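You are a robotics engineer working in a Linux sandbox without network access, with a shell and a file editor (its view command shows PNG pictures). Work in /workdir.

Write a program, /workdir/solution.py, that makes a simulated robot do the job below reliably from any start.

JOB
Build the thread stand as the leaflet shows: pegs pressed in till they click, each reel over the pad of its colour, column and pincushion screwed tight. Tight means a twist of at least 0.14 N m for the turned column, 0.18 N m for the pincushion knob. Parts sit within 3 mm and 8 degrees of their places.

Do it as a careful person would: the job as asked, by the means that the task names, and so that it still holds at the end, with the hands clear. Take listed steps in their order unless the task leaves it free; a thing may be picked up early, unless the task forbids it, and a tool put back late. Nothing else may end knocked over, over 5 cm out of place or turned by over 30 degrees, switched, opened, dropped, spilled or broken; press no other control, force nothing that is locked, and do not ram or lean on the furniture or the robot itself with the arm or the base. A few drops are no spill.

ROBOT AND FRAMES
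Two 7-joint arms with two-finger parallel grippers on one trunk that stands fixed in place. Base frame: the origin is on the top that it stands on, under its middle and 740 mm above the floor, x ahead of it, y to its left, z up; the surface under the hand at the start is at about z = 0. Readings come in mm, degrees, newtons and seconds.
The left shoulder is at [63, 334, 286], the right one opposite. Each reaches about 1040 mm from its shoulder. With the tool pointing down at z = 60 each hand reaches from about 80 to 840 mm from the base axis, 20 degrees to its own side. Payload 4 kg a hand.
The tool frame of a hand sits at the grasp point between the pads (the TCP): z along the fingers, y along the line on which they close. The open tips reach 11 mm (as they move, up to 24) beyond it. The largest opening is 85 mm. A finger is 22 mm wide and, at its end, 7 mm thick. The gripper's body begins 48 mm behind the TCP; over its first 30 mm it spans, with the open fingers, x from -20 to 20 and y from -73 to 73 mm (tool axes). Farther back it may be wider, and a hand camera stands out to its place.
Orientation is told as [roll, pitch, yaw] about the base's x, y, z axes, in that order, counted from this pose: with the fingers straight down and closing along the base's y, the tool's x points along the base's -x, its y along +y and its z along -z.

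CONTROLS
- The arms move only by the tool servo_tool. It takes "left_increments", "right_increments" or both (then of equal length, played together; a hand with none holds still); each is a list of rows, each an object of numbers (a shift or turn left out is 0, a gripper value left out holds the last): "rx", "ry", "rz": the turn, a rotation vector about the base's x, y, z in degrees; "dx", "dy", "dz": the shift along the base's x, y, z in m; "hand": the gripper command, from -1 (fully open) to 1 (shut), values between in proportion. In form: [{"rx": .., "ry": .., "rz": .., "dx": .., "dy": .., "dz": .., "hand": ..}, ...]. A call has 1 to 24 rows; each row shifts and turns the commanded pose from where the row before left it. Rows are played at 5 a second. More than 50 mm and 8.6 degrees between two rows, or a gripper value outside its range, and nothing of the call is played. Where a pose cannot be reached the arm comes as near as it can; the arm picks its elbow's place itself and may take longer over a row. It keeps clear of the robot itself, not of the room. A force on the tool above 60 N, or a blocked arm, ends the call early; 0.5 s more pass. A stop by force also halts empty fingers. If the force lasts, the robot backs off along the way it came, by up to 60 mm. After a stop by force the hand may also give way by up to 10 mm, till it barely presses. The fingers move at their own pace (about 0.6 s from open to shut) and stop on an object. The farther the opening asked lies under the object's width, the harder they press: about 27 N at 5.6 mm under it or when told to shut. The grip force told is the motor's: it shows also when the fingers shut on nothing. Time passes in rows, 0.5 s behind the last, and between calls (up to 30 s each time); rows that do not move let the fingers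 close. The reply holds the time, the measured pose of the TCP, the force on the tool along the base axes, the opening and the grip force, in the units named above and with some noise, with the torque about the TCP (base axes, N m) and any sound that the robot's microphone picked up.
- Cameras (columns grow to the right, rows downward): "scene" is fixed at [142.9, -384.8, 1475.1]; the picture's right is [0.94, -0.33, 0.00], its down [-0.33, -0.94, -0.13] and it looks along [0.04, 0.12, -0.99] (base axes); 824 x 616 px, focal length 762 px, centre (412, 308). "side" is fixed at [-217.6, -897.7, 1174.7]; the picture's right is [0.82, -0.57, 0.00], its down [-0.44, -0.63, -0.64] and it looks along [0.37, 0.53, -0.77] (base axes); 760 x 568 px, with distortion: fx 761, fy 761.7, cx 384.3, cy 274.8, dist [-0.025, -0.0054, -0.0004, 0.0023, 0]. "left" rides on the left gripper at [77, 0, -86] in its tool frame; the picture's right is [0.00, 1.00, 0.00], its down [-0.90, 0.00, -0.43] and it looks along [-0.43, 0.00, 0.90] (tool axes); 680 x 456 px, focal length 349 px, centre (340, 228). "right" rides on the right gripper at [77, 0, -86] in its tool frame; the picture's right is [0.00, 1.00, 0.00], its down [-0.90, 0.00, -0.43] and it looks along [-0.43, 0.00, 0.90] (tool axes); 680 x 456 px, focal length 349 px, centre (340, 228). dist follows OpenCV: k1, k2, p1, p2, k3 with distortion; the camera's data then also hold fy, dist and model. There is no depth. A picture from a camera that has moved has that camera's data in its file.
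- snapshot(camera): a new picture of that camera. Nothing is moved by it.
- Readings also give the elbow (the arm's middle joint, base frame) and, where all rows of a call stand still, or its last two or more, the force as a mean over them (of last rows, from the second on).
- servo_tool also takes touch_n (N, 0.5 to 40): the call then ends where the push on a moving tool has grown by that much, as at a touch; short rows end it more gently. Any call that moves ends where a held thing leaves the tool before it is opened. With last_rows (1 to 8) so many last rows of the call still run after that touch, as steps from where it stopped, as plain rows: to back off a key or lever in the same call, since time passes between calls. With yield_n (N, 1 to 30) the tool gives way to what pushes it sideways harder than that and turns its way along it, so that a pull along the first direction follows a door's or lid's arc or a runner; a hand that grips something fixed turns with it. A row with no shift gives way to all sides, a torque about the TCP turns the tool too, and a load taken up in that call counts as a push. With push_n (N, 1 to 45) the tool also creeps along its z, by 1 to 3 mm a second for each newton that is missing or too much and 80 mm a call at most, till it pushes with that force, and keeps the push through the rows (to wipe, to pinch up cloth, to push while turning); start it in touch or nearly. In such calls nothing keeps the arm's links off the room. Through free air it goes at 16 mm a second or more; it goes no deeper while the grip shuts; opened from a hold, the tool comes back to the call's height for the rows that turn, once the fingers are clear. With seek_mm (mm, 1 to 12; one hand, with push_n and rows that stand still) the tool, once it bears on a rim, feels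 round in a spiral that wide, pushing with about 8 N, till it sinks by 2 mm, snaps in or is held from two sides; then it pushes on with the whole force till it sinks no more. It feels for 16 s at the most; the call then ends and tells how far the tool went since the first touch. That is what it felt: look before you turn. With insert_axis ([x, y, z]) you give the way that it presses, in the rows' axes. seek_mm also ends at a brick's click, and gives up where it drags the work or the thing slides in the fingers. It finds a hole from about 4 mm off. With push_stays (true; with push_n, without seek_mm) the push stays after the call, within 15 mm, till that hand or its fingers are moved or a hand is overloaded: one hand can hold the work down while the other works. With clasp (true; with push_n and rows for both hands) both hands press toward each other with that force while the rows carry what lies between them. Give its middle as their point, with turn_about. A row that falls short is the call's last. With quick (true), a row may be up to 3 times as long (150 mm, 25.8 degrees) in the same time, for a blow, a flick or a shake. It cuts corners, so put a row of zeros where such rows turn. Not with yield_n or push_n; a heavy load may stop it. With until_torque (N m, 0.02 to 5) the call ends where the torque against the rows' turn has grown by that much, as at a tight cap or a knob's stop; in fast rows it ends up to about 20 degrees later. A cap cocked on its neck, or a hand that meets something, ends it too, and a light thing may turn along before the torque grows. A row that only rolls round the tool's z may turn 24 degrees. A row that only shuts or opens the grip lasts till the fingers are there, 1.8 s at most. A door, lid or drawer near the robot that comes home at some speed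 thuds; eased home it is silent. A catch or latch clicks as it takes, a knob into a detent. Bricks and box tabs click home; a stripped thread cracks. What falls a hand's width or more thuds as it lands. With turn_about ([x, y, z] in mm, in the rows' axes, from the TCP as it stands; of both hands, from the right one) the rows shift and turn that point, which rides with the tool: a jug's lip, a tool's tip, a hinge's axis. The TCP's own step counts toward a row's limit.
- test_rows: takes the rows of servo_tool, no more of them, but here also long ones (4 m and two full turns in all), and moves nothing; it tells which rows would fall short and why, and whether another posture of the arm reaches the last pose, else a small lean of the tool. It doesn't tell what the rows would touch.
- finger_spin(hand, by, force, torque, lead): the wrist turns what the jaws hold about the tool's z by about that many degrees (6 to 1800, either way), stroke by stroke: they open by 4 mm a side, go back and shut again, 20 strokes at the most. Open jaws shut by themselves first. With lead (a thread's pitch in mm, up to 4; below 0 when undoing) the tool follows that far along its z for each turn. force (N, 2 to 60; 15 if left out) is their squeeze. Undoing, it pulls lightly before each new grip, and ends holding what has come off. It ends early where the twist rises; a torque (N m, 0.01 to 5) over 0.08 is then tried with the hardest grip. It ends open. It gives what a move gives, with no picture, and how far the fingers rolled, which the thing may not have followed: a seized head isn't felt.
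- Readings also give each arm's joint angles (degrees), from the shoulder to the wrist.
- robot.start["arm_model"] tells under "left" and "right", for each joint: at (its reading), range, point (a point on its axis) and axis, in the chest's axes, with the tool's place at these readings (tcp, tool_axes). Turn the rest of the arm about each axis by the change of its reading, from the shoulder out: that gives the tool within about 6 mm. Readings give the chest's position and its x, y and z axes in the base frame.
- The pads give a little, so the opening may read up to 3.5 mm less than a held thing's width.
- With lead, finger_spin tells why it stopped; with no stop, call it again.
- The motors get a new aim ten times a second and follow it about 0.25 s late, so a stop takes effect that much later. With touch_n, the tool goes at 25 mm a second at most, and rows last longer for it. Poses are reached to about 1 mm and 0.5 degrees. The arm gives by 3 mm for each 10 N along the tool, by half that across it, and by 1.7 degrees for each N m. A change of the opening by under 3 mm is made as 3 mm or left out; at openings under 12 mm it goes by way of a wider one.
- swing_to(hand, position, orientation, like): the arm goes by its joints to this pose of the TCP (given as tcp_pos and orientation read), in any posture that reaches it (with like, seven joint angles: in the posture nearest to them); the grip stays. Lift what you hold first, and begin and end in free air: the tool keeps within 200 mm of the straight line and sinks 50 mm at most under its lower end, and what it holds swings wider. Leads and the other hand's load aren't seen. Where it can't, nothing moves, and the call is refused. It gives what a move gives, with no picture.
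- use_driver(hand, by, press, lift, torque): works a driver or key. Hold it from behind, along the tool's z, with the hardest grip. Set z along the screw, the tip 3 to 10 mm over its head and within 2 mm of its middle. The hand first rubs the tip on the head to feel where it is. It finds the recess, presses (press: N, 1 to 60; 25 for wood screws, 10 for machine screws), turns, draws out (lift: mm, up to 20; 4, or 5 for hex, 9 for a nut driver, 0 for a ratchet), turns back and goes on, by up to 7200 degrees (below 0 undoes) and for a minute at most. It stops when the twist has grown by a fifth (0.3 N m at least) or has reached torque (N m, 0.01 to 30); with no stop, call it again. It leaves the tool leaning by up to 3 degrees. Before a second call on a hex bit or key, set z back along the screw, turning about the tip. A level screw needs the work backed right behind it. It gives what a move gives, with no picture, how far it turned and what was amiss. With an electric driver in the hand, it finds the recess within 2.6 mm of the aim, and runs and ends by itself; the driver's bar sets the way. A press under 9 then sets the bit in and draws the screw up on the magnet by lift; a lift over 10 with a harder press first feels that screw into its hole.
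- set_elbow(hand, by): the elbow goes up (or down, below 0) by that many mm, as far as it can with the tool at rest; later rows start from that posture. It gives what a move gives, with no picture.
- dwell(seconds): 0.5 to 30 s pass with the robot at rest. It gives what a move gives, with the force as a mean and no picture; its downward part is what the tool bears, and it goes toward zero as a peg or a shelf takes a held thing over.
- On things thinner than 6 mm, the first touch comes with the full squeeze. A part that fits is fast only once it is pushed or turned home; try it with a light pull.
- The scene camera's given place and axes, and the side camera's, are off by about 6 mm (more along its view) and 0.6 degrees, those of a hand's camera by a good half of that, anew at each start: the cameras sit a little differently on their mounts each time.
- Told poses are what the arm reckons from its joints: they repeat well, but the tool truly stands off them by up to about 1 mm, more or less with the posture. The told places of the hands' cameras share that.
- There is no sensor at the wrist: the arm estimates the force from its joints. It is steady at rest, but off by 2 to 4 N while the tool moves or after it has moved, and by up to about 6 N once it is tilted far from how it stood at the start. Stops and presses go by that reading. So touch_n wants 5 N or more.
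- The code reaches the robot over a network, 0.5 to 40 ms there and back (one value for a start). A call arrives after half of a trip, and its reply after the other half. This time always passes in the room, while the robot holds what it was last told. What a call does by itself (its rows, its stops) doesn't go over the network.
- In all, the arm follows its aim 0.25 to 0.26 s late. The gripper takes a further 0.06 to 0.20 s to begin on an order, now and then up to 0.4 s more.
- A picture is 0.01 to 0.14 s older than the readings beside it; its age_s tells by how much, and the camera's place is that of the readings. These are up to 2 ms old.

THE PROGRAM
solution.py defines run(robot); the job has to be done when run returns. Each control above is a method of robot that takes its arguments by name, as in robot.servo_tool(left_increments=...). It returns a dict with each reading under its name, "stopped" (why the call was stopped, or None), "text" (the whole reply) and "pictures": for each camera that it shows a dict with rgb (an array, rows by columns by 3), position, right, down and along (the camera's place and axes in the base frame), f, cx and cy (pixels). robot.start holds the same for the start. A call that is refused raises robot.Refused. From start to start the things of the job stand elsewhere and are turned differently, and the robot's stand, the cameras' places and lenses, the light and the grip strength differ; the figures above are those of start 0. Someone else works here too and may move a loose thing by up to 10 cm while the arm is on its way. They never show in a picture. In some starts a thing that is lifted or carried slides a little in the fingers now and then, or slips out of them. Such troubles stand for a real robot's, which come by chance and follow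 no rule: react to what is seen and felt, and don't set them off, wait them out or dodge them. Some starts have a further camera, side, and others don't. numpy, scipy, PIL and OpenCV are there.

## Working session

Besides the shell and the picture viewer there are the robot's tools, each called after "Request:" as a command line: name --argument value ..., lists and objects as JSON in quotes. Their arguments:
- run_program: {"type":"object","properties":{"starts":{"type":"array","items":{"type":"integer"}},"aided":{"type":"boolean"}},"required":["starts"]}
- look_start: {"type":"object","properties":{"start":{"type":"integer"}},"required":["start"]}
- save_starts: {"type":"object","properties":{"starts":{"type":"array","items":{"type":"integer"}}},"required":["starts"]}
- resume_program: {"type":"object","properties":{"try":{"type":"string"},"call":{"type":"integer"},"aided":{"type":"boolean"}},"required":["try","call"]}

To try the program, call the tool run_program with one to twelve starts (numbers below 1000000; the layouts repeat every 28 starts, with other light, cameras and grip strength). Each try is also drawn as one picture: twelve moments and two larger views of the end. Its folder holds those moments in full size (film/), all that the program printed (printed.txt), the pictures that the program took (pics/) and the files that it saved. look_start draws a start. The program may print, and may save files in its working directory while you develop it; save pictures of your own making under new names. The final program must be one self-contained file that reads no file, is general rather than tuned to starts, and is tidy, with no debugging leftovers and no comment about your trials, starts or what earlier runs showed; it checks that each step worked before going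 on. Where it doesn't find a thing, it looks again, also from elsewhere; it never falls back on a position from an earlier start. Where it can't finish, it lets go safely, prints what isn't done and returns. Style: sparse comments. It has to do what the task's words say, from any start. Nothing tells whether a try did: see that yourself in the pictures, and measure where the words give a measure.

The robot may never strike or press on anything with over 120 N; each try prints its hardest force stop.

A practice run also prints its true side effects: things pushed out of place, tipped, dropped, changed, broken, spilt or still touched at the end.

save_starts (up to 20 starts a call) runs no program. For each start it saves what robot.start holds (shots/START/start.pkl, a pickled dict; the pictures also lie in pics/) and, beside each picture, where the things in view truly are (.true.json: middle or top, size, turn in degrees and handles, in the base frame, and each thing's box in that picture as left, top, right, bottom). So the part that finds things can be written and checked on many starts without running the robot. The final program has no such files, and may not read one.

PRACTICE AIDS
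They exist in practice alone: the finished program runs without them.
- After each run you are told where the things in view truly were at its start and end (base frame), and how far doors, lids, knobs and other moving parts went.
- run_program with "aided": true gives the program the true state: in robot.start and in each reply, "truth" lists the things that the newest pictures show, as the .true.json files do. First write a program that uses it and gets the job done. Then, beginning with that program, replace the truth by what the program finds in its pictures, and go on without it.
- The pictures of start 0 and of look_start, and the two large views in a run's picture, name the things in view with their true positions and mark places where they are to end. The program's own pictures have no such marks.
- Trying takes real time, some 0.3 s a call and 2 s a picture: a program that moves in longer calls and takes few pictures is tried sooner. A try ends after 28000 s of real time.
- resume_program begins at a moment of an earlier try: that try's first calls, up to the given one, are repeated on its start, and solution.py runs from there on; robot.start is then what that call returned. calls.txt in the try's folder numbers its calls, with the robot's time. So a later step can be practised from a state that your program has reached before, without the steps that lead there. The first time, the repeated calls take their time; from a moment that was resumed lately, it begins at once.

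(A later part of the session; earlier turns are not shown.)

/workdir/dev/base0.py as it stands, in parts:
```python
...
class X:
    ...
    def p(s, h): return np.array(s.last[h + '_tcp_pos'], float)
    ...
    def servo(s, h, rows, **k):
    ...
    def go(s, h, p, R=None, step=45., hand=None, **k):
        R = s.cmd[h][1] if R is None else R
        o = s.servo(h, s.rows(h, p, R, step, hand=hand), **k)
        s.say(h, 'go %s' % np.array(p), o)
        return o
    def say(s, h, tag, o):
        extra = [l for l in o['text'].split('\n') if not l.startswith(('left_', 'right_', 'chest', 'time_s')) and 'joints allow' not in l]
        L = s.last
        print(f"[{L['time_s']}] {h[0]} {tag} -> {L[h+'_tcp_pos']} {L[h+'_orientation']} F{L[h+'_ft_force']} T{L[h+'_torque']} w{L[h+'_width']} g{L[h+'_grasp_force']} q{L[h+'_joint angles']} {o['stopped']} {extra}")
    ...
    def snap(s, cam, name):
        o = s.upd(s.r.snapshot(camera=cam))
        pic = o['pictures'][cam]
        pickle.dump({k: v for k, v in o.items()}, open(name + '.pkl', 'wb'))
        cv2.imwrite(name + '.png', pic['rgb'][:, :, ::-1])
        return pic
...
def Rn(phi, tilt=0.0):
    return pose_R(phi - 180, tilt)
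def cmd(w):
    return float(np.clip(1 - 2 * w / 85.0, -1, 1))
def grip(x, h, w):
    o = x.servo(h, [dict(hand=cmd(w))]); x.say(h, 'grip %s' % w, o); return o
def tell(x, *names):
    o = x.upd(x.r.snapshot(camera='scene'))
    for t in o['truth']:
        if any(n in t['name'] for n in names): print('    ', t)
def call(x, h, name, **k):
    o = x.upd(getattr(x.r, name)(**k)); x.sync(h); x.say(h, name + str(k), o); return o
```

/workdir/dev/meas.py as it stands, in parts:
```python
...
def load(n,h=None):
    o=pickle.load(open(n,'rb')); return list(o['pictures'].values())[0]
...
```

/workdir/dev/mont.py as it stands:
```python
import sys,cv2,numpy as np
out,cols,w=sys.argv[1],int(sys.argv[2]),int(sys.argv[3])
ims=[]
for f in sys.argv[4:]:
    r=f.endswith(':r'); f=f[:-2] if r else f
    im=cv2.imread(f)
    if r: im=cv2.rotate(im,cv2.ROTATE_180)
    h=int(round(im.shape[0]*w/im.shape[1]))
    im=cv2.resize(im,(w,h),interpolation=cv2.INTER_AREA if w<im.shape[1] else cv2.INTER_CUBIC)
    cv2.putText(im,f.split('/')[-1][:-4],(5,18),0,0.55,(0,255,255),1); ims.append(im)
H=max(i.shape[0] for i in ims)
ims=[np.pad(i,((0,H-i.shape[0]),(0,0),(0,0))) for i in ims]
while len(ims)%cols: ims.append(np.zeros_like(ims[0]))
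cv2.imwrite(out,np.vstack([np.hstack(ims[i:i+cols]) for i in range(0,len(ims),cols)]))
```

```bash
cd /workdir; cat > dev/pr.sh <<'E'
#!/bin/bash
sed -e 's/ q\[[^]]*\]//' -e "s/'size': \[[^]]*\], //" -e "s/'//g" $1/printed.txt | cut -c1-${2:-250}
E
chmod +x dev/pr.sh; d=runs/005_start9; dev/pr.sh $d | head -22; python3 dev/mont.py my/b.png 3 660 $d/{a_col,b_col,c_col}.png:r
```

```text
[7.4] l swing [300 330 350] -> [300.3, 330.3, 350.0] [0.2, -0.1, -179.9] F[1.3, 0.3, -1.6] T[-0.02, 0.24, -0.13] w85.1 g0.0 None []
[15.6] r swing [ 300 -230  200] -> [299.6, -229.8, 200.0] [0.1, 0.2, -150.1] F[-0.7, 1.1, -1.0] T[-0.11, -0.02, -0.1] w85.1 g0.1 None []
[16.7] r go [ 300 -230  150] -> [299.8, -229.8, 150.1] [0.1, 0.1, -150.1] F[-0.7, 1.6, -2.6] T[-0.34, -0.07, -0.07] w50.2 g0.1 None []
[17.8] r go [ 300 -230   92] -> [300.1, -230.6, 91.5] [0.1, 0.1, -150.1] F[-2.0, 1.2, -2.0] T[-0.31, -0.13, -0.03] w50.2 g0.1 None []
[18.7] r grip 0 -> [300.1, -230.6, 92.5] [0.0, 0.1, -150.1] F[-0.4, 1.5, -2.7] T[-0.31, 0.03, -0.12] w24.8 g28.8 None []
[19.8] r go [ 300 -230  150] -> [299.6, -230.1, 150.3] [0.1, 0.1, -150.1] F[-1.3, 0.5, -2.5] T[-0.12, -0.05, -0.32] w24.8 g28.6 None []
[21.9] r go [297 -69 150] -> [297.1, -70.2, 149.7] [0.1, 0.1, -133.2] F[1.4, 2.1, -2.9] T[-0.55, 0.27, -0.24] w24.8 g28.8 None []
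[22.9] r go [297 -69 124] -> [297.3, -69.8, 124.2] [0.1, 0.1, -133.1] F[-0.5, 0.5, -1.9] T[-0.34, 0.07, 0.0] w24.8 g28.6 None []
[25.0] r touch -> [296.3, -68.7, 111.1] [0.1, 0.2, -133.2] F[-2.1, 6.1, -3.8] T[-0.57, 0.1, 0.02] w24.8 g29.1 stopped in row 8 (right hand): the force on the tool changed by as much as was asked; the commanded pose now lies on the rows line, as far a
     {name: thread stand foot, centre: [297.0, -69.0, 18.0], yaw: -84.0, tilt: 0, foot_top_z: [0.0, 35.0]}
     {name: turned column, centre: [297.0, -69.0, 82.0], yaw: -73.0, tilt: 0, foot_top_z: [27.0, 136.0]}
[42.2] r seek -> [295.9, -69.0, 110.8] [-0.1, 0.1, -130.6] F[-5.6, 4.6, 8.9] T[-0.2, -0.01, 0.0] w24.8 g28.7 None [the right tool went since the first touch: [-0.4, -0.6, -0.4]]
     {name: thread stand foot, centre: [296.0, -70.0, 18.0], yaw: -84.0, tilt: 0, foot_top_z: [0.0, 35.0]}
     {name: turned column, centre: [296.0, -70.0, 82.0], yaw: -70.0, tilt: 0, foot_top_z: [27.0, 136.0]}
[92.5] r finger_spin{hand: right, by: 720, lead: 1.25, torque: 0.25} -> [295.4, -69.8, 108.7] [0.4, 0.1, 49.2] F[-0.8, 0.7, -1.5] T[-0.2, -0.11, -0.22] w37.6 g0.1 None [fingers rolled: 720.0, strokes: 5]
     {name: thread stand foot, centre: [296.0, -70.0, 18.0], yaw: -84.0, tilt: 0, foot_top_z: [0.0, 35.0]}
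     {name: turned column, centre: [296.0, -70.0, 79.0], yaw: -69.0, tilt: 0, foot_top_z: [25.0, 134.0]}
[151.9] r finger_spin{hand: right, by: 720, lead: 1.25, torque: 0.25} -> [296.2, -69.4, 106.4] [0.6, -0.2, 48.9] F[-1.1, 0.9, -3.1] T[-0.17, 0.0, -0.03] w37.6 g0.0 None [fingers rolled: 720.0, strokes: 5]
     {name: thread stand foot, centre: [296.0, -70.0, 18.0], yaw: -84.0, tilt: 0, foot_top_z: [0.0, 35.0]}
     {name: turned column, centre: [296.0, -70.0, 77.0], yaw: -69.0, tilt: 0, foot_top_z: [22.0, 131.0]}
[163.3] r finger_spin{hand: right, by: 720, lead: 1.25, torque: 0.25} -> [296.8, -69.1, 106.4] [0.2, -0.2, 41.5] F[0.1, 2.4, -2.2] T[-0.45, -0.05, -0.04] w37.6 g0.1 the twist at the wrist rose to the torque asked for [fingers rolled: 1.0, strokes: 2,
     {name: thread stand foot, centre: [296.0, -70.0, 18.0], yaw: -84.0, tilt: 0, foot_top_z: [0.0, 35.0]}
```

View /workdir/my/b.png

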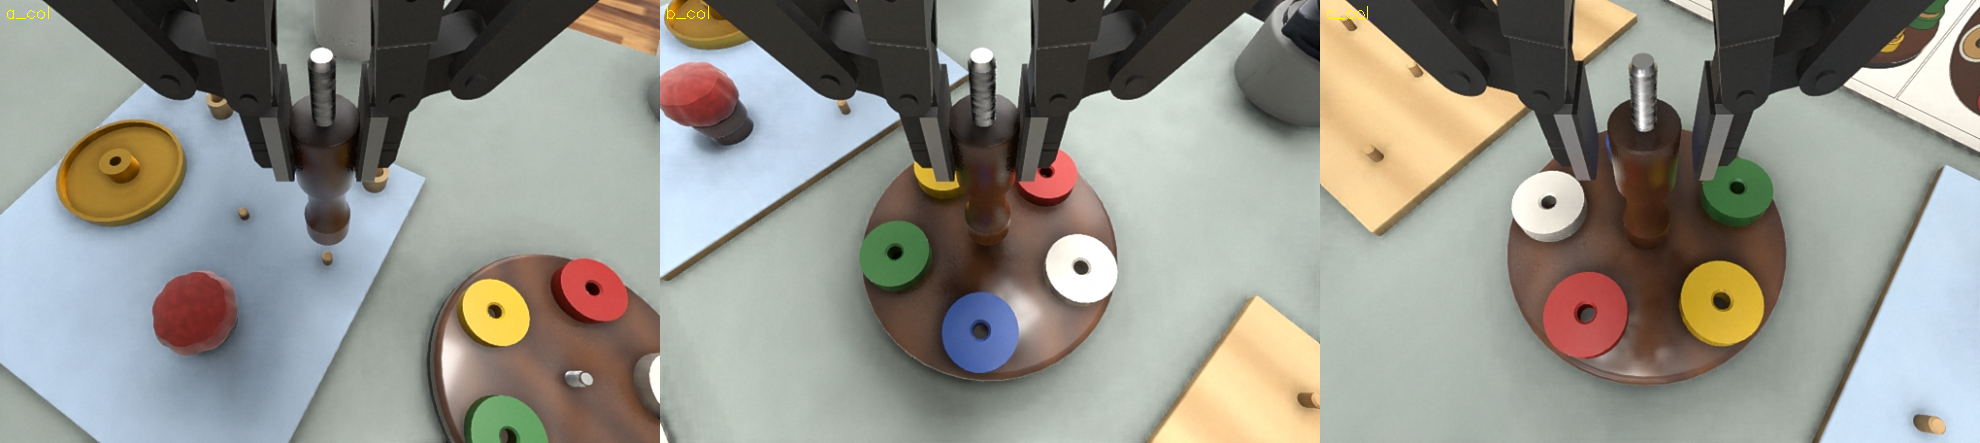

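```bash
cd /workdir; cat runs/005_start9/calls.txt | tail -12; grep touch runs/005_start9/printed.txt | cut -c180-; cat > dev/e4.py <<'E'
def run(robot):
    x = X(robot); h = 'right'
    call(x, h, 'dwell', seconds=1)
    o = x.servo(h, [dict(rz=24)] * 4); x.say(h, 'back', o)
    grip(x, h, 0)
    call(x, h, 'dwell', seconds=1)
    for i in range(14):
        o = x.servo(h, [dict(rz=-3), dict(), dict(), dict()]); x.say(h, 'turn', o)
        if i % 2: tell(x, 'column', 'foot')
    grip(x, h, 40)
    call(x, h, 'dwell', seconds=1)
    tell(x, 'column', 'foot')
    x.go(h, [297, -69, 200], Rn(47))
    x.go(h, [315, -408, 200], Rn(-17), hand=cmd(45))
    x.go(h, [315, -408, 80])
    x.go(h, [315, -408, 36], step=15)
    x.snap(h, 'a_dish')
    grip(x, h, 0)
    x.go(h, [315, -408, 180])
    x.snap(h, 'b_dish')
    x.go(h, [296.5, -69.5, 180], Rn(47))
    x.go(h, [296.5, -69.5, 163], step=10)
    x.snap(h, 'c_dish')
    o = x.servo(h, [dict(dz=-0.002)] * 20, touch_n=8); x.say(h, 'touch', o)
    tell(x, 'dish', 'column', 'foot')
    grip(x, h, 45)
    x.go(h, [296.5, -69.5, 200])
    x.go(h, [373, -274, 200], Rn(10), hand=cmd(70))
    x.go(h, [373, -274, 56], step=25)
    x.snap(h, 'a_knob')
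    grip(x, h, 0)
    x.go(h, [373, -274, 200])
    x.go(h, [296.5, -69.5, 200], Rn(47))
    x.go(h, [296.5, -69.5, 185], step=10)
    x.snap(h, 'b_knob')
    o = x.servo(h, [dict(dz=-0.002)] * 10, touch_n=6); x.say(h, 'touch', o)
    tell(x, 'dish', 'knob', 'foot')
    for i in range(4):
        o = call(x, h, 'finger_spin', hand=h, by=720, lead=1.25, torque=0.3)
        tell(x, 'knob', 'foot')
        if o['stopped']: break
    x.snap(h, 'c_knob')
E
cat dev/base0.py dev/e4.py > solution.py
```

```text
12 25.0 s snapshot
13 42.2 s servo_tool
14 42.2 s snapshot
15 92.5 s finger_spin
16 92.6 s snapshot
17 151.9 s finger_spin
18 152.0 s snapshot
19 163.3 s finger_spin
20 163.3 s snapshot
21 174.5 s finger_spin
22 174.5 s snapshot
23 174.6 s snapshot
and): the force on the tool changed by as much as was asked; the commanded pose now lies on the row's line, as far along as the tool got ["stopped in row 8 (right hand): the force on the tool changed by as much as was asked; the commanded pose now lies on the row's line, as far along as the tool got"]
t since the first touch: [-0.4, -0.6, -0.4]']
```

Request:
resume_program --try "005_start9" --call 18 --aided true

```text
start 9: the program ran to its end; ended at 409 s after 60 calls; force stops 0; side effects: none; picture: runs/006_start9/film.png
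truly, at the start (base frame, mm): thread stand foot middle [297.0, -69.0, 18.0], turned -84.0 degrees; red cotton reel middle [415.0, 126.0, 31.0], turned -25.0 degrees; yellow cotton reel middle [151.0, 241.0, 23.0], turned 99.0 degrees; green cotton reel middle [367.0, 195.0, 31.0], turned 147.0 degrees; blue cotton reel middle [151.0, 108.0, 23.0], turned -80.0 degrees; white cotton reel middle [206.0, 196.0, 31.0], turned 57.0 degrees; pin dish middle [315.0, -408.0, 16.0], turned -90.0 degrees; wooden peg middle [225.0, -230.0, 42.0], turned -90.0 degrees; wooden peg middle [225.0, -280.0, 42.0], turned -90.0 degrees; wooden peg middle [225.0, -330.0, 42.0], turned -90.0 degrees; wooden peg middle [225.0, -380.0, 42.0], turned -90.0 degrees; wooden peg middle [225.0, -430.0, 42.0], turned -90.0 degrees; turned column middle [300.0, -230.0, 63.0], turned -90.0 degrees; pincushion knob middle [373.0, -274.0, 33.0], turned -179.0 degrees; thread stand board middle [330.0, -330.0, 12.0], turned -90.0 degrees; thread stand leaflet middle [589.0, -50.0, 133.0], turned -92.0 degrees
truly, at the end (base frame, mm): thread stand foot middle [296.0, -70.0, 18.0], turned -84.0 degrees; red cotton reel middle [415.0, 126.0, 31.0], turned -25.0 degrees; yellow cotton reel middle [151.0, 241.0, 23.0], turned 99.0 degrees; green cotton reel middle [367.0, 195.0, 31.0], turned 147.0 degrees; blue cotton reel middle [151.0, 108.0, 23.0], turned -80.0 degrees; white cotton reel middle [206.0, 196.0, 31.0], turned 57.0 degrees; pin dish middle [296.0, -71.0, 115.0], turned -26.0 degrees; wooden peg middle [225.0, -230.0, 42.0], turned -90.0 degrees; wooden peg middle [225.0, -280.0, 42.0], turned -90.0 degrees; wooden peg middle [225.0, -330.0, 42.0], turned -90.0 degrees; wooden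 peg middle [225.0, -380.0, 42.0], turned -90.0 degrees; wooden peg middle [225.0, -430.0, 42.0], turned -90.0 degrees; turned column middle [296.0, -70.0, 77.0], turned -72.0 degrees; pincushion knob middle [296.0, -70.0, 148.0], turned -133.0 degrees; thread stand leaflet middle [589.0, -50.0, 133.0], turned -92.0 degrees; thread stand board middle [330.0, -330.0, 12.0], turned -90.0 degrees
 asked; the commanded pose now lies on the row's line, as far along as the tool got ["stopped in row 6 (right hand): the force on the tool changed by as much as was asked; the commanded pose now lies on the row's line, as far along as the tool got"]
     {'name': 'thread stand foot', 'centre': [296.0, -70.0, 18.0], 'size': [156.0, 156.0, 35.0], 'yaw': -84.0, 'tilt': 0, 'foot_top_z': [0.0, 35.0]}
     {'name': 'pin dish', 'centre': [297.0, -71.0, 115.0], 'size': [96.0, 96.0, 16.0], 'yaw': -26.0, 'tilt': 0, 'foot_top_z': [107.0, 123.0]}
     {'name': 'pincushion knob', 'centre': [296.0, -70.0, 156.0], 'size': [47.0, 46.0, 50.0], 'yaw': -137.0, 'tilt': 0, 'foot_top_z': [130.0, 181.0]}
[275.1] r finger_spin{'hand': 'right', 'by': 720, 'lead': 1.25, 'torque': 0.3} -> [295.8, -69.1, 176.1] [0.7, -0.2, -132.8] F[-0.2, 1.2, -2.9] T[-0.24, 0.01, 0.03] w67.3 g0.1 q[27.0, 18.1, -26.7, 114.2, 11.3, 50.4, -12.7] None ['fingers rolled: 720.0', 'strokes: 6']
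     {'name': 'thread stand foot', 'centre': [296.0, -70.0, 18.0], 'size': [156.0, 156.0, 35.0], 'yaw': -84.0, 'tilt': 0, 'foot_top_z': [0.0, 35.0]}
     {'name': 'pincushion knob', 'centre': [296.0, -70.0, 153.0], 'size': [47.0, 46.0, 50.0], 'yaw': -137.0, 'tilt': 0, 'foot_top_z': [128.0, 178.0]}
[337.3] r finger_spin{'hand': 'right', 'by': 720, 'lead': 1.25, 'torque': 0.3} -> [296.0, -69.3, 174.1] [0.9, -0.4, -133.0] F[-0.3, 1.0, -2.1] T[-0.18, 0.01, -0.01] w67.3 g0.0 q[31.1, 17.8, -21.7, 114.3, 9.6, 50.0, -11.1] None ['fingers rolled: 720.0', 'strokes: 6']
     {'name': 'thread stand foot', 'centre': [296.0, -70.0, 18.0], 'size': [156.0, 156.0, 35.0], 'yaw': -84.0, 'tilt': 0, 'foot_top_z': [0.0, 35.0]}
     {'name': 'pincushion knob', 'centre': [296.0, -70.0, 151.0], 'size': [47.0, 46.0, 50.0], 'yaw': -137.0, 'tilt': 0, 'foot_top_z': [126.0, 176.0]}
[409.1] r finger_spin{'hand': 'right', 'by': 720, 'lead': 1.25, 'torque': 0.3} -> [295.7, -69.5, 172.2] [0.8, -0.5, -127.3] F[-1.1, 2.3, -1.6] T[-0.45, -0.04, -0.02] w67.7 g0.1 q[31.1, 17.9, -21.7, 114.5, 9.6, 49.7, -5.4] the twist at the wrist rose to the torque asked for ['fingers rolled: 701.0', 'strokes: 7', 'stopped: the twist at the wrist rose to the torque asked for']
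     {'name': 'thread stand foot', 'centre': [296.0, -70.0, 18.0], 'size': [156.0, 156.0, 35.0], 'yaw': -84.0, 'tilt': 0, 'foot_top_z': [0.0, 35.0]}
     {'name': 'pincushion knob', 'centre': [296.0, -70.0, 148.0], 'size': [47.0, 46.0, 50.0], 'yaw': -133.0, 'tilt': 0, 'foot_top_z': [123.0, 173.0]}
```

```bash
cd /workdir; d=runs/006_start9; dev/pr.sh $d 170 | head -62; python3 dev/mont.py my/b.png 3 660 $d/{a_dish,b_dish,c_dish,a_knob,b_knob,c_knob}.png:r
```

```text
[153.5] r dwell{seconds: 1} -> [296.2, -69.4, 106.1] [0.6, -0.2, 48.9] F[-1.1, 0.8, -3.0] T[-0.16, 0.0, -0.03] w37.6 g0.0 None []
[155.1] r back -> [297.0, -69.7, 106.7] [0.7, -0.2, 145.1] F[-1.5, 1.2, -3.5] T[-0.36, -0.2, 0.02] w37.6 g0.0 None []
[156.2] r grip 0 -> [296.5, -69.6, 105.8] [0.7, -0.2, 145.1] F[-2.5, 1.5, -2.7] T[-0.26, -0.29, 0.06] w24.8 g28.7 None []
[157.8] r dwell{seconds: 1} -> [296.5, -69.6, 105.8] [0.7, -0.3, 145.1] F[-2.8, 1.6, -2.7] T[-0.25, -0.28, 0.06] w24.8 g28.9 None []
[159.1] r turn -> [296.7, -69.8, 105.9] [0.5, -0.3, 142.2] F[-0.2, -0.1, -1.4] T[-0.22, -0.25, 0.09] w24.8 g29.0 None []
[160.4] r turn -> [296.6, -69.8, 105.8] [0.5, -0.2, 139.4] F[-0.4, 0.4, -1.5] T[-0.07, -0.24, 0.1] w24.8 g28.9 None []
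     {name: thread stand foot, centre: [296.0, -70.0, 18.0], yaw: -84.0, tilt: 0, foot_top_z: [0.0, 35.0]}
     {name: turned column, centre: [296.0, -70.0, 77.0], yaw: -72.0, tilt: 0, foot_top_z: [22.0, 131.0]}
[161.8] r turn -> [296.5, -69.8, 105.8] [0.4, -0.1, 136.6] F[1.0, 0.5, -1.8] T[-0.14, 0.04, 0.24] w24.8 g28.3 None []
[163.1] r turn -> [296.4, -69.9, 105.8] [0.3, -0.2, 133.6] F[1.4, 1.2, -2.4] T[-0.34, 0.14, 0.31] w24.8 g28.7 None []
     {name: thread stand foot, centre: [296.0, -70.0, 18.0], yaw: -84.0, tilt: 0, foot_top_z: [0.0, 35.0]}
     {name: turned column, centre: [296.0, -70.0, 77.0], yaw: -72.0, tilt: 0, foot_top_z: [22.0, 131.0]}
[164.4] r turn -> [296.3, -69.7, 105.8] [0.3, -0.1, 130.7] F[0.3, 0.7, -2.6] T[-0.17, 0.06, 0.34] w24.8 g29.0 None []
[165.8] r turn -> [296.6, -70.1, 105.8] [0.5, -0.1, 127.4] F[-0.4, 0.1, -1.4] T[-0.12, -0.18, 0.28] w24.8 g28.6 None []
     {name: thread stand foot, centre: [296.0, -70.0, 18.0], yaw: -84.0, tilt: 0, foot_top_z: [0.0, 35.0]}
     {name: turned column, centre: [296.0, -70.0, 77.0], yaw: -72.0, tilt: 0, foot_top_z: [22.0, 131.0]}
[167.1] r turn -> [296.7, -70.4, 105.6] [0.4, 0.0, 124.5] F[0.9, -1.6, -1.3] T[-0.23, 0.09, 0.24] w24.8 g28.6 None []
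[168.4] r turn -> [296.5, -70.0, 105.6] [0.6, -0.3, 121.4] F[-1.1, 0.1, -2.4] T[-0.39, -0.03, 0.18] w24.8 g28.9 None []
     {name: thread stand foot, centre: [296.0, -70.0, 18.0], yaw: -84.0, tilt: 0, foot_top_z: [0.0, 35.0]}
     {name: turned column, centre: [296.0, -70.0, 77.0], yaw: -72.0, tilt: 0, foot_top_z: [22.0, 131.0]}
[169.8] r turn -> [296.4, -70.0, 105.6] [0.5, -0.1, 118.5] F[-0.3, 2.6, -1.6] T[-0.58, 0.06, 0.28] w24.8 g28.7 None []
[171.1] r turn -> [296.0, -69.7, 105.7] [0.3, -0.2, 115.6] F[-1.4, 3.1, -2.7] T[-0.48, 0.02, 0.34] w24.8 g29.5 None []
     {name: thread stand foot, centre: [296.0, -70.0, 18.0], yaw: -84.0, tilt: 0, foot_top_z: [0.0, 35.0]}
     {name: turned column, centre: [296.0, -70.0, 77.0], yaw: -72.0, tilt: 0, foot_top_z: [22.0, 131.0]}
[173.2] r turn -> [296.1, -70.0, 105.8] [0.3, -0.2, 112.7] F[-0.1, -0.5, -3.8] T[-0.44, 0.08, 0.37] w24.8 g29.1 None []
[174.6] r turn -> [295.9, -69.6, 105.8] [0.3, -0.1, 109.5] F[-0.2, -0.5, -1.2] T[-0.45, 0.22, 0.25] w24.8 g29.2 None []
     {name: thread stand foot, centre: [296.0, -70.0, 18.0], yaw: -84.0, tilt: 0, foot_top_z: [0.0, 35.0]}
     {name: turned column, centre: [296.0, -70.0, 77.0], yaw: -72.0, tilt: 0, foot_top_z: [22.0, 131.0]}
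[175.9] r turn -> [296.0, -69.8, 105.9] [0.5, 0.1, 106.2] F[0.3, -2.3, -2.1] T[-0.23, 0.1, 0.19] w24.8 g28.7 None []
[177.2] r turn -> [296.0, -69.8, 105.9] [0.6, 0.0, 103.3] F[0.1, -1.4, -2.3] T[-0.41, 0.1, 0.14] w24.8 g28.7 None []
     {name: thread stand foot, centre: [296.0, -70.0, 18.0], yaw: -84.0, tilt: 0, foot_top_z: [0.0, 35.0]}
     {name: turned column, centre: [296.0, -70.0, 77.0], yaw: -72.0, tilt: 0, foot_top_z: [22.0, 131.0]}
[178.9] r grip 40 -> [296.2, -69.6, 106.3] [0.6, 0.0, 102.8] F[0.1, 2.2, -3.0] T[-0.48, 0.12, -0.06] w40.3 g0.0 None []
[180.5] r dwell{seconds: 1} -> [296.2, -69.6, 106.3] [0.6, 0.0, 102.8] F[0.1, 2.3, -3.0] T[-0.48, 0.11, -0.06] w40.3 g0.1 None []
     {name: thread stand foot, centre: [296.0, -70.0, 18.0], yaw: -84.0, tilt: 0, foot_top_z: [0.0, 35.0]}
     {name: turned column, centre: [296.0, -70.0, 77.0], yaw: -72.0, tilt: 0, foot_top_z: [22.0, 131.0]}
[184.2] r go [297 -69 200] -> [298.0, -69.9, 201.0] [0.3, -0.2, -132.6] F[-0.7, 1.1, -1.5] T[-0.2, -0.05, -0.03] w40.3 g0.1 None []
[186.6] r go [ 315 -408  200] -> [315.5, -409.9, 200.0] [-0.4, -0.3, 163.0] F[-0.1, 0.5, -3.0] T[-0.18, -0.04, 0.07] w45.5 g0.0 None []
[187.7] r go [ 315 -408   80] -> [315.9, -408.8, 80.3] [-0.1, -0.4, 163.2] F[-1.5, 1.4, -0.7] T[-0.3, -0.02, -0.17] w45.5 g0.1 None []
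[188.8] r go [ 315 -408   36] -> [316.0, -408.6, 36.1] [-0.1, -0.3, 163.2] F[0.2, 1.3, -2.3] T[-0.34, -0.12, 0.08] w45.5 g0.1 None []
[189.9] r grip 0 -> [316.0, -408.6, 36.0] [-0.1, -0.2, 163.2] F[0.0, 0.9, -2.4] T[-0.28, -0.16, 0.07] w23.1 g28.5 None []
[191.4] r go [ 315 -408  180] -> [315.2, -408.4, 180.4] [0.0, -0.2, 163.2] F[-0.5, 0.0, -3.1] T[-0.12, -0.19, -0.18] w23.1 g29.1 None []
[194.5] r go [296.5 -69.5 180. ] -> [297.4, -71.0, 181.1] [-0.2, 0.0, -133.0] F[-0.3, 1.0, -3.4] T[-0.28, 0.16, -0.07] w23.1 g28.4 None []
[196.2] r go [296.5 -69.5 163. ] -> [297.6, -69.9, 163.2] [-0.2, 0.0, -133.0] F[-0.8, 1.6, -2.6] T[-0.37, -0.04, 0.08] w23.1 g28.9 None []
[200.3] r touch -> [297.0, -68.9, 135.3] [-0.2, 0.1, -133.0] F[-0.1, 4.5, -1.9] T[-0.39, 0.12, 0.06] w23.1 g28.8 stopped in row 18 (right hand): the force on the tool cha
     {name: thread stand foot, centre: [296.0, -70.0, 18.0], yaw: -84.0, tilt: 0, foot_top_z: [0.0, 35.0]}
     {name: pin dish, centre: [297.0, -71.0, 115.0], yaw: -26.0, tilt: 0, foot_top_z: [107.0, 123.0]}
     {name: turned column, centre: [296.0, -70.0, 77.0], yaw: -72.0, tilt: 0, foot_top_z: [22.0, 131.0]}
[201.2] r grip 45 -> [296.8, -70.1, 135.2] [0.0, -0.3, -133.0] F[0.2, 1.8, -2.0] T[-0.54, 0.16, 0.08] w44.9 g0.0 None []
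[202.2] r go [296.5 -69.5 200. ] -> [296.5, -71.0, 200.3] [0.1, -0.2, -133.0] F[-0.1, 1.3, -1.8] T[-0.29, 0.04, -0.02] w44.9 g0.1 None []
[204.4] r go [ 373 -274  200] -> [373.6, -274.9, 200.0] [0.1, -0.3, -169.8] F[-0.4, 1.9, -2.0] T[-0.51, 0.1, 0.06] w71.0 g0.0 None []
[206.9] r go [ 373 -274   56] -> [373.7, -275.7, 55.8] [0.0, -0.3, -169.8] F[-1.3, 1.3, -2.7] T[-0.33, -0.08, -0.07] w71.0 g0.0 None []
[208.6] r grip 0 -> [373.7, -275.6, 55.7] [0.0, -0.3, -169.8] F[-0.6, 1.3, -2.9] T[-0.35, 0.0, -0.03] w46.5 g28.9 None []
[210.0] r go [ 373 -274  200] -> [373.1, -275.5, 200.2] [0.2, -0.3, -169.9] F[-0.2, 0.5, -2.3] T[-0.29, 0.14, -0.14] w45.9 g28.1 None []
[211.5] r go [296.5 -69.5 200. ] -> [296.9, -71.1, 199.5] [0.5, -0.3, -132.7] F[-1.3, -0.5, -2.6] T[-0.17, -0.09, 0.04] w45.9 g28.2 None []
[212.5] r go [296.5 -69.5 185. ] -> [297.0, -71.2, 184.9] [0.4, -0.1, -132.8] F[1.0, 0.9, -1.6] T[-0.31, 0.26, 0.03] w45.9 g28.5 None []
[214.2] r touch -> [296.2, -68.9, 177.8] [0.8, 0.0, -132.6] F[-1.5, 3.3, -3.9] T[-0.33, -0.13, -0.06] w45.9 g27.4 stopped in row 6 (right hand): the force on the tool cha
     {name: thread stand foot, centre: [296.0, -70.0, 18.0], yaw: -84.0, tilt: 0, foot_top_z: [0.0, 35.0]}
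     {name: pin dish, centre: [297.0, -71.0, 115.0], yaw: -26.0, tilt: 0, foot_top_z: [107.0, 123.0]}
     {name: pincushion knob, centre: [296.0, -70.0, 156.0], yaw: -137.0, tilt: 0, foot_top_z: [130.0, 181.0]}
[275.1] r finger_spin{hand: right, by: 720, lead: 1.25, torque: 0.3} -> [295.8, -69.1, 176.1] [0.7, -0.2, -132.8] F[-0.2, 1.2, -2.9] T[-0.24, 0.01, 0.03] w67.3 g0.1 None 
     {name: thread stand foot, centre: [296.0, -70.0, 18.0], yaw: -84.0, tilt: 0, foot_top_z: [0.0, 35.0]}
```

View /workdir/my/b.png

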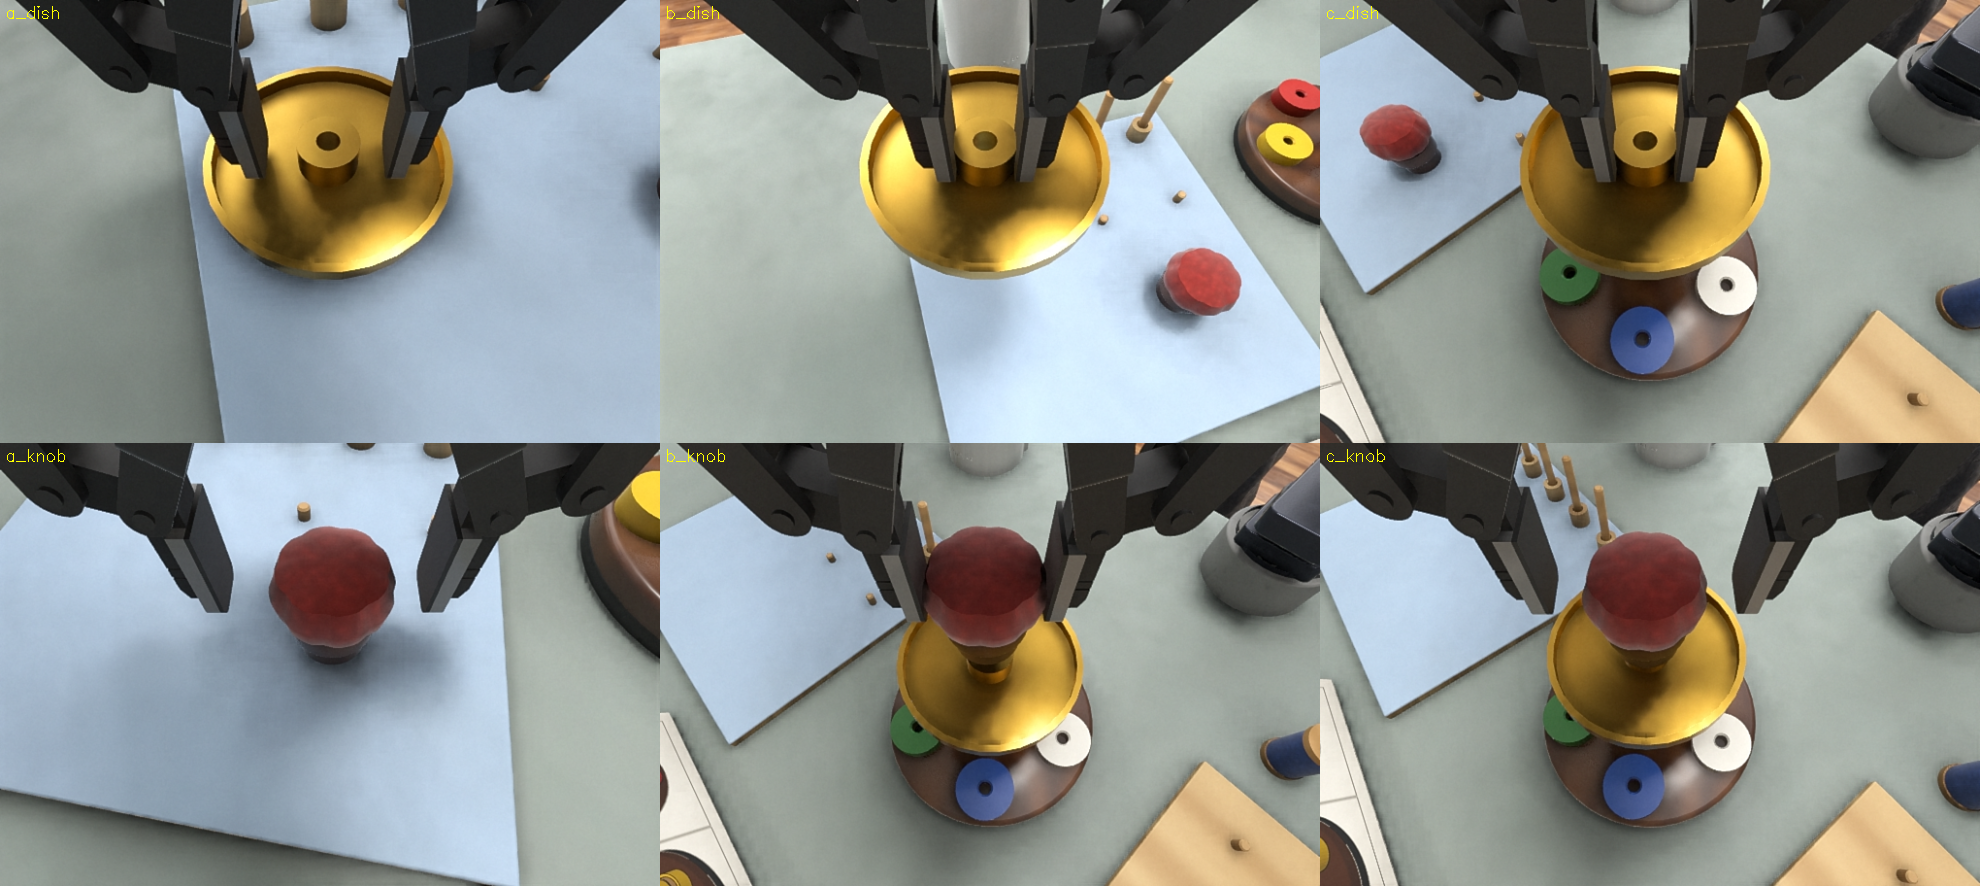

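```bash
cd /workdir; tail -4 runs/006_start9/calls.txt; cat > dev/e5.py <<'E'
def run(robot):
    x = X(robot); h = 'right'
    o = x.servo(h, [dict(rz=24)] * 3); x.say(h, 'back', o)
    grip(x, h, 0)
    call(x, h, 'dwell', seconds=1)
    for i in range(24):
        o = x.servo(h, [dict(rz=-2), dict(), dict(), dict()]); x.say(h, 'turn', o)
        if i % 4 == 3: tell(x, 'knob', 'foot')
    grip(x, h, 70)
    call(x, h, 'dwell', seconds=1)
    grip(x, h, 0)
    for i in range(8):
        o = x.servo(h, [dict(rz=-4), dict(rz=-4), dict(), dict()], push_n=12); x.say(h, 'turn+push', o)
        if i % 2: tell(x, 'knob', 'foot')
    grip(x, h, 70)
    call(x, h, 'dwell', seconds=1)
    tell(x, 'knob', 'foot', 'column')
E
cat dev/base0.py dev/e5.py > solution.py
```

```text
75 337.3 s snapshot
76 409.1 s finger_spin
77 409.1 s snapshot
78 409.2 s snapshot
```

Request:
resume_program --try "006_start9" --call 77 --aided true

```text
start 9: the program ran to its end; ended at 462 s after 51 calls; force stops 0; side effects: none; picture: runs/007_start9/film.png
truly, at the start (base frame, mm): thread stand foot middle [297.0, -69.0, 18.0], turned -84.0 degrees; red cotton reel middle [415.0, 126.0, 31.0], turned -25.0 degrees; yellow cotton reel middle [151.0, 241.0, 23.0], turned 99.0 degrees; green cotton reel middle [367.0, 195.0, 31.0], turned 147.0 degrees; blue cotton reel middle [151.0, 108.0, 23.0], turned -80.0 degrees; white cotton reel middle [206.0, 196.0, 31.0], turned 57.0 degrees; pin dish middle [315.0, -408.0, 16.0], turned -90.0 degrees; wooden peg middle [225.0, -230.0, 42.0], turned -90.0 degrees; wooden peg middle [225.0, -280.0, 42.0], turned -90.0 degrees; wooden peg middle [225.0, -330.0, 42.0], turned -90.0 degrees; wooden peg middle [225.0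, -380.0, 42.0], turned -90.0 degrees; wooden peg middle [225.0, -430.0, 42.0], turned -90.0 degrees; turned column middle [300.0, -230.0, 63.0], turned -90.0 degrees; pincushion knob middle [373.0, -274.0, 33.0], turned -179.0 degrees; thread stand board middle [330.0, -330.0, 12.0], turned -90.0 degrees; thread stand leaflet middle [589.0, -50.0, 133.0], turned -92.0 degrees
truly, at the end (base frame, mm): thread stand foot middle [295.0, -71.0, 18.0], turned -108.0 degrees; red cotton reel middle [415.0, 126.0, 31.0], turned -25.0 degrees; yellow cotton reel middle [151.0, 241.0, 23.0], turned 99.0 degrees; green cotton reel middle [367.0, 195.0, 31.0], turned 147.0 degrees; blue cotton reel middle [151.0, 108.0, 23.0], turned -80.0 degrees; white cotton reel middle [206.0, 196.0, 31.0], turned 57.0 degrees; pin dish middle [295.0, -71.0, 115.0], turned -51.0 degrees; wooden peg middle [225.0, -230.0, 42.0], turned -90.0 degrees; wooden peg middle [225.0, -280.0, 42.0], turned -90.0 degrees; wooden peg middle [225.0, -330.0, 42.0], turned -90.0 degrees; wooden peg middle [225.0, -380.0, 42.0], turned -90.0 degrees; wooden peg middle [225.0, -430.0, 42.0], turned -90.0 degrees; turned column middle [295.0, -71.0, 77.0], turned -96.0 degrees; pincushion knob middle [295.0, -71.0, 148.0], turned 169.0 degrees; thread stand leaflet middle [589.0, -50.0, 133.0], turned -92.0 degrees; thread stand board middle [330.0, -330.0, 12.0], turned -90.0 degrees
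.7] [0.7, 0.2, -134.4] F[1.7, 0.6, 10.8] T[-0.45, 0.02, 0.98] w45.9 g29.0 q[10.9, 24.4, -49.9, 114.3, 24.5, 52.1, -28.2] None []
     {'name': 'thread stand foot', 'centre': [295.0, -70.0, 18.0], 'size': [156.0, 156.0, 35.0], 'yaw': -107.0, 'tilt': 0, 'foot_top_z': [0.0, 35.0]}
     {'name': 'pincushion knob', 'centre': [295.0, -70.0, 148.0], 'size': [47.0, 46.0, 50.0], 'yaw': 170.0, 'tilt': 0, 'foot_top_z': [123.0, 173.0]}
[454.8] r turn+push -> [297.4, -67.5, 168.9] [0.6, 0.1, -142.3] F[4.4, -1.3, 11.8] T[-0.33, 0.19, 1.18] w45.9 g28.8 q[12.4, 23.8, -47.4, 114.3, 23.1, 51.6, -34.4] None []
[456.1] r turn+push -> [297.7, -67.9, 167.6] [0.7, 0.3, -150.3] F[3.9, 0.1, 12.1] T[-0.3, 0.08, 1.04] w46.9 g28.4 q[14.1, 23.1, -44.9, 114.4, 21.8, 50.9, -41.1] None []
     {'name': 'thread stand foot', 'centre': [295.0, -71.0, 18.0], 'size': [156.0, 156.0, 35.0], 'yaw': -107.0, 'tilt': 0, 'foot_top_z': [0.0, 35.0]}
     {'name': 'pincushion knob', 'centre': [295.0, -70.0, 148.0], 'size': [47.0, 46.0, 50.0], 'yaw': 170.0, 'tilt': 0, 'foot_top_z': [123.0, 173.0]}
[457.5] r turn+push -> [298.0, -68.1, 166.9] [0.6, 0.1, -158.8] F[4.5, -0.6, 12.3] T[-0.56, 0.0, 0.74] w46.5 g28.4 q[15.7, 22.6, -42.3, 114.4, 20.3, 50.6, -47.9] None []
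[458.8] r turn+push -> [297.6, -69.1, 166.0] [0.5, 0.3, -166.5] F[5.1, -2.6, 12.9] T[-0.19, 0.22, 1.03] w45.5 g28.5 q[17.2, 21.9, -40.0, 114.7, 19.1, 49.9, -54.2] None []
     {'name': 'thread stand foot', 'centre': [295.0, -71.0, 18.0], 'size': [156.0, 156.0, 35.0], 'yaw': -108.0, 'tilt': 0, 'foot_top_z': [0.0, 35.0]}
     {'name': 'pincushion knob', 'centre': [295.0, -70.0, 148.0], 'size': [47.0, 46.0, 50.0], 'yaw': 169.0, 'tilt': 0, 'foot_top_z': [123.0, 173.0]}
[460.2] r grip 70 -> [297.7, -69.2, 165.9] [0.5, 0.3, -166.4] F[0.6, 0.8, -1.4] T[-0.18, 0.27, -0.07] w70.0 g0.0 q[17.2, 21.9, -40.0, 114.7, 19.0, 49.9, -54.0] None []
[461.7] r dwell{'seconds': 1} -> [297.7, -69.1, 166.0] [0.5, 0.3, -166.4] F[0.5, 0.7, -1.4] T[-0.16, 0.27, -0.08] w70.0 g0.0 q[17.2, 21.9, -40.0, 114.7, 19.0, 49.9, -54.0] None []
     {'name': 'thread stand foot', 'centre': [295.0, -71.0, 18.0], 'size': [156.0, 156.0, 35.0], 'yaw': -108.0, 'tilt': 0, 'foot_top_z': [0.0, 35.0]}
     {'name': 'turned column', 'centre': [295.0, -71.0, 77.0], 'size': [25.0, 25.0, 109.0], 'yaw': -96.0, 'tilt': 0, 'foot_top_z': [22.0, 131.0]}
     {'name': 'pincushion knob', 'centre': [295.0, -71.0, 148.0], 'size': [47.0, 46.0, 50.0], 'yaw': 169.0, 'tilt': 0, 'foot_top_z': [123.0, 173.0]}
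```

```bash
cd /workdir; d=runs/007_start9; dev/pr.sh $d 170 | sed -e 's/centre.*yaw/yaw/' -e 's/, tilt.*//' | head -52
```

```text
[409.0] r back -> [295.0, -68.6, 171.9] [0.5, -0.2, -56.5] F[0.8, 1.5, -2.2] T[-0.38, -0.04, 0.0] w67.7 g0.0 None []
[410.6] r grip 0 -> [295.4, -68.6, 172.2] [0.5, -0.2, -56.5] F[2.3, 4.2, -2.2] T[-0.36, 0.1, 0.0] w45.9 g28.7 None []
[412.1] r dwell{seconds: 1} -> [295.4, -68.6, 172.2] [0.5, -0.2, -56.5] F[2.3, 4.1, -2.2] T[-0.36, 0.1, 0.0] w45.9 g29.1 None []
[413.5] r turn -> [295.4, -68.5, 172.2] [0.5, -0.1, -57.4] F[1.9, 4.0, -1.3] T[-0.38, -0.07, 0.57] w45.9 g29.2 None []
[414.8] r turn -> [295.4, -68.6, 172.2] [0.5, -0.1, -59.1] F[1.5, 4.2, -0.7] T[-0.39, -0.05, 0.64] w45.9 g28.9 None []
[416.1] r turn -> [295.5, -68.7, 172.2] [0.5, -0.1, -61.3] F[1.8, 4.9, -2.4] T[-0.57, 0.08, 0.7] w45.9 g28.8 None []
[417.4] r turn -> [295.5, -68.7, 172.2] [0.4, 0.0, -63.4] F[0.6, 4.2, -1.7] T[-0.5, -0.01, 0.8] w45.9 g28.2 None []
     {name: thread stand foot, yaw: -84.0
     {name: pincushion knob, yaw: -144.0
[418.8] r turn -> [295.6, -68.7, 172.3] [0.4, 0.0, -65.4] F[0.8, 4.0, -1.8] T[-0.45, 0.03, 0.77] w45.9 g28.4 None []
[420.1] r turn -> [295.4, -68.9, 172.2] [0.5, -0.2, -67.1] F[0.8, 0.5, -1.0] T[-0.44, 0.17, 0.74] w45.9 g29.1 None []
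[421.4] r turn -> [295.4, -68.9, 172.2] [0.5, -0.3, -69.0] F[1.4, 0.8, -0.8] T[-0.41, 0.29, 0.76] w45.9 g28.7 None []
[422.8] r turn -> [295.5, -68.9, 172.2] [0.5, -0.3, -71.0] F[1.5, 0.9, -2.4] T[-0.38, 0.35, 0.84] w45.9 g28.4 None []
     {name: thread stand foot, yaw: -85.0
     {name: pincushion knob, yaw: -151.0
[424.1] r turn -> [295.4, -68.8, 172.2] [0.5, -0.3, -73.1] F[1.5, 1.1, -1.7] T[-0.38, 0.44, 0.7] w45.9 g28.7 None []
[425.4] r turn -> [295.3, -68.8, 172.2] [0.5, -0.2, -75.0] F[1.0, 1.4, -2.4] T[-0.41, 0.43, 0.7] w45.9 g28.4 None []
[426.8] r turn -> [295.3, -68.7, 172.2] [0.5, -0.3, -77.0] F[1.4, 1.3, -0.9] T[-0.35, 0.44, 0.7] w45.9 g28.9 None []
[428.1] r turn -> [295.1, -68.5, 172.2] [0.5, -0.2, -79.2] F[0.4, 2.2, -2.2] T[-0.42, 0.32, 0.61] w45.9 g28.4 None []
     {name: thread stand foot, yaw: -89.0
     {name: pincushion knob, yaw: -159.0
[429.4] r turn -> [295.0, -68.6, 172.0] [0.5, -0.3, -81.0] F[0.2, -0.2, -2.2] T[-0.15, 0.27, 0.67] w45.9 g28.8 None []
[430.8] r turn -> [294.9, -68.6, 171.9] [0.5, -0.3, -83.1] F[-0.2, 0.1, -1.8] T[-0.27, 0.2, 0.65] w45.9 g28.2 None []
[432.1] r turn -> [294.7, -68.7, 171.9] [0.5, -0.2, -85.2] F[1.3, 2.7, -1.9] T[-0.14, 0.37, 0.65] w45.9 g28.2 None []
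[433.4] r turn -> [294.7, -69.0, 171.9] [0.5, -0.3, -87.0] F[1.1, -0.2, -1.1] T[-0.18, 0.53, 0.69] w45.9 g28.6 None []
     {name: thread stand foot, yaw: -95.0
     {name: pincushion knob, yaw: -166.0
[434.8] r turn -> [294.5, -68.9, 171.9] [0.5, -0.3, -89.0] F[0.7, 1.6, -2.6] T[-0.41, 0.32, 0.61] w45.5 g28.3 None []
[436.1] r turn -> [294.5, -68.8, 171.9] [0.5, -0.3, -91.1] F[1.5, 1.3, -2.6] T[-0.37, 0.41, 0.66] w45.5 g28.4 None []
[437.4] r turn -> [294.5, -68.8, 171.9] [0.5, -0.3, -93.0] F[-1.6, 0.8, -2.0] T[-0.26, 0.3, 0.76] w45.5 g28.6 None []
[438.7] r turn -> [294.6, -68.6, 171.9] [0.5, -0.3, -95.1] F[0.2, 0.4, -2.8] T[-0.33, 0.18, 0.74] w45.5 g28.5 None []
     {name: thread stand foot, yaw: -101.0
     {name: pincushion knob, yaw: -173.0
[440.1] r turn -> [294.8, -68.4, 171.8] [0.5, -0.4, -97.2] F[-3.1, 1.9, -1.7] T[-0.48, 0.07, 0.73] w45.5 g27.8 None []
[441.4] r turn -> [295.1, -68.9, 171.8] [0.5, -0.3, -99.1] F[-0.3, 1.4, -3.3] T[-0.4, 0.11, 0.64] w45.5 g28.6 None []
[442.7] r turn -> [294.9, -68.8, 171.8] [0.5, -0.3, -101.3] F[0.2, 1.9, -1.8] T[-0.46, 0.15, 0.81] w45.5 g28.5 None []
[444.0] r turn -> [294.9, -68.8, 171.8] [0.5, -0.3, -103.1] F[0.9, 1.6, -1.1] T[-0.45, 0.21, 0.82] w45.5 g28.1 None []
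     {name: thread stand foot, yaw: -107.0
     {name: pincushion knob, yaw: 179.0
[445.0] r grip 70 -> [294.9, -68.8, 171.8] [0.5, -0.3, -104.6] F[0.8, 2.1, -2.2] T[-0.52, 0.28, 0.11] w70.0 g0.1 None []
[446.5] r dwell{seconds: 1} -> [294.9, -68.8, 171.8] [0.5, -0.3, -104.6] F[0.8, 2.1, -2.1] T[-0.52, 0.29, 0.1] w70.0 g0.1 None []
[448.1] r grip 0 -> [294.9, -68.8, 171.9] [0.5, -0.3, -104.6] F[0.7, 2.0, -2.0] T[-0.51, 0.27, 0.11] w45.9 g28.9 None []
[449.4] r turn+push -> [295.2, -67.7, 171.6] [1.2, 0.0, -110.3] F[0.6, 1.5, 11.0] T[-0.84, 0.01, 1.23] w45.9 g28.9 None []
[450.8] r turn+push -> [295.6, -67.4, 171.3] [1.2, 0.1, -117.9] F[0.6, 1.2, 11.9] T[-0.57, 0.01, 1.34] w46.5 g29.0 None []
     {name: thread stand foot, yaw: -107.0
     {name: pincushion knob, yaw: 171.0
[452.1] r turn+push -> [296.3, -67.3, 170.6] [1.0, 0.3, -126.4] F[2.7, 1.4, 12.5] T[-0.57, 0.13, 1.21] w46.9 g28.6 None []
[453.4] r turn+push -> [296.9, -67.6, 169.7] [0.7, 0.2, -134.4] F[1.7, 0.6, 10.8] T[-0.45, 0.02, 0.98] w45.9 g29.0 None []
     {name: thread stand foot, yaw: -107.0
     {name: pincushion knob, yaw: 170.0
[454.8] r turn+push -> [297.4, -67.5, 168.9] [0.6, 0.1, -142.3] F[4.4, -1.3, 11.8] T[-0.33, 0.19, 1.18] w45.9 g28.8 None []
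[456.1] r turn+push -> [297.7, -67.9, 167.6] [0.7, 0.3, -150.3] F[3.9, 0.1, 12.1] T[-0.3, 0.08, 1.04] w46.9 g28.4 None []
```

```bash
cd /workdir; grep -h -o "heard[^]]*" runs/00[5-7]*/printed.txt; cat > dev/ortho.py <<'E'
import pickle,cv2,numpy as np
def proj(p,P):
    Q=P-p['position']; Z=Q@p['along']; x=Q@p['right']/Z; y=Q@p['down']/Z
    d=p.get('dist')
    if d is not None:
        r2=x*x+y*y; k=1+d[0]*r2+d[1]*r2*r2+d[4]*r2**3
        x,y=x*k+2*d[2]*x*y+d[3]*(r2+2*x*x),y*k+d[2]*(r2+2*y*y)+2*d[3]*x*y
    return x*p['f']+p['cx']-.5,y*p.get('fy',p['f'])+p['cy']-.5
def ortho(p,z=0,s=.5,xr=(-250,800),yr=(-1000,1100)):
    X,Y=np.meshgrid(np.arange(xr[1],xr[0],-1/s),np.arange(yr[1],yr[0],-1/s),indexing='ij')
    u,v=proj(p,np.dstack([X,Y,X*0+z]))
    im=cv2.remap(p['rgb'][:,:,::-1].copy(),u.astype('f4'),v.astype('f4'),cv2.INTER_LINEAR)
    for x in range(-200,xr[1],100): cv2.putText(im,'-%d'%x if x>=0 else '-(%d)'%x,(0,int((xr[1]-x)*s)+4),0,.35,(0,255,255),1)
    for y in range(yr[0],yr[1],100): cv2.putText(im,'|%d'%y,(int((yr[1]-y)*s)-1,12),0,.35,(0,255,255),1)
    return im
if __name__=='__main__':
    ims=[ortho(pickle.load(open(f'shots/{s}/start.pkl','rb'))['pictures'][c],s=.45) for s,c in [(1,'scene'),(10,'scene'),(14,'scene'),(14,'side'),(6,'scene'),(24,'scene')]]
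    cv2.imwrite('my/a.png',np.vstack([np.hstack(ims[i:i+2]) for i in (0,2,4)]))
E
python3 dev/ortho.py
```

```text
(no output)
```

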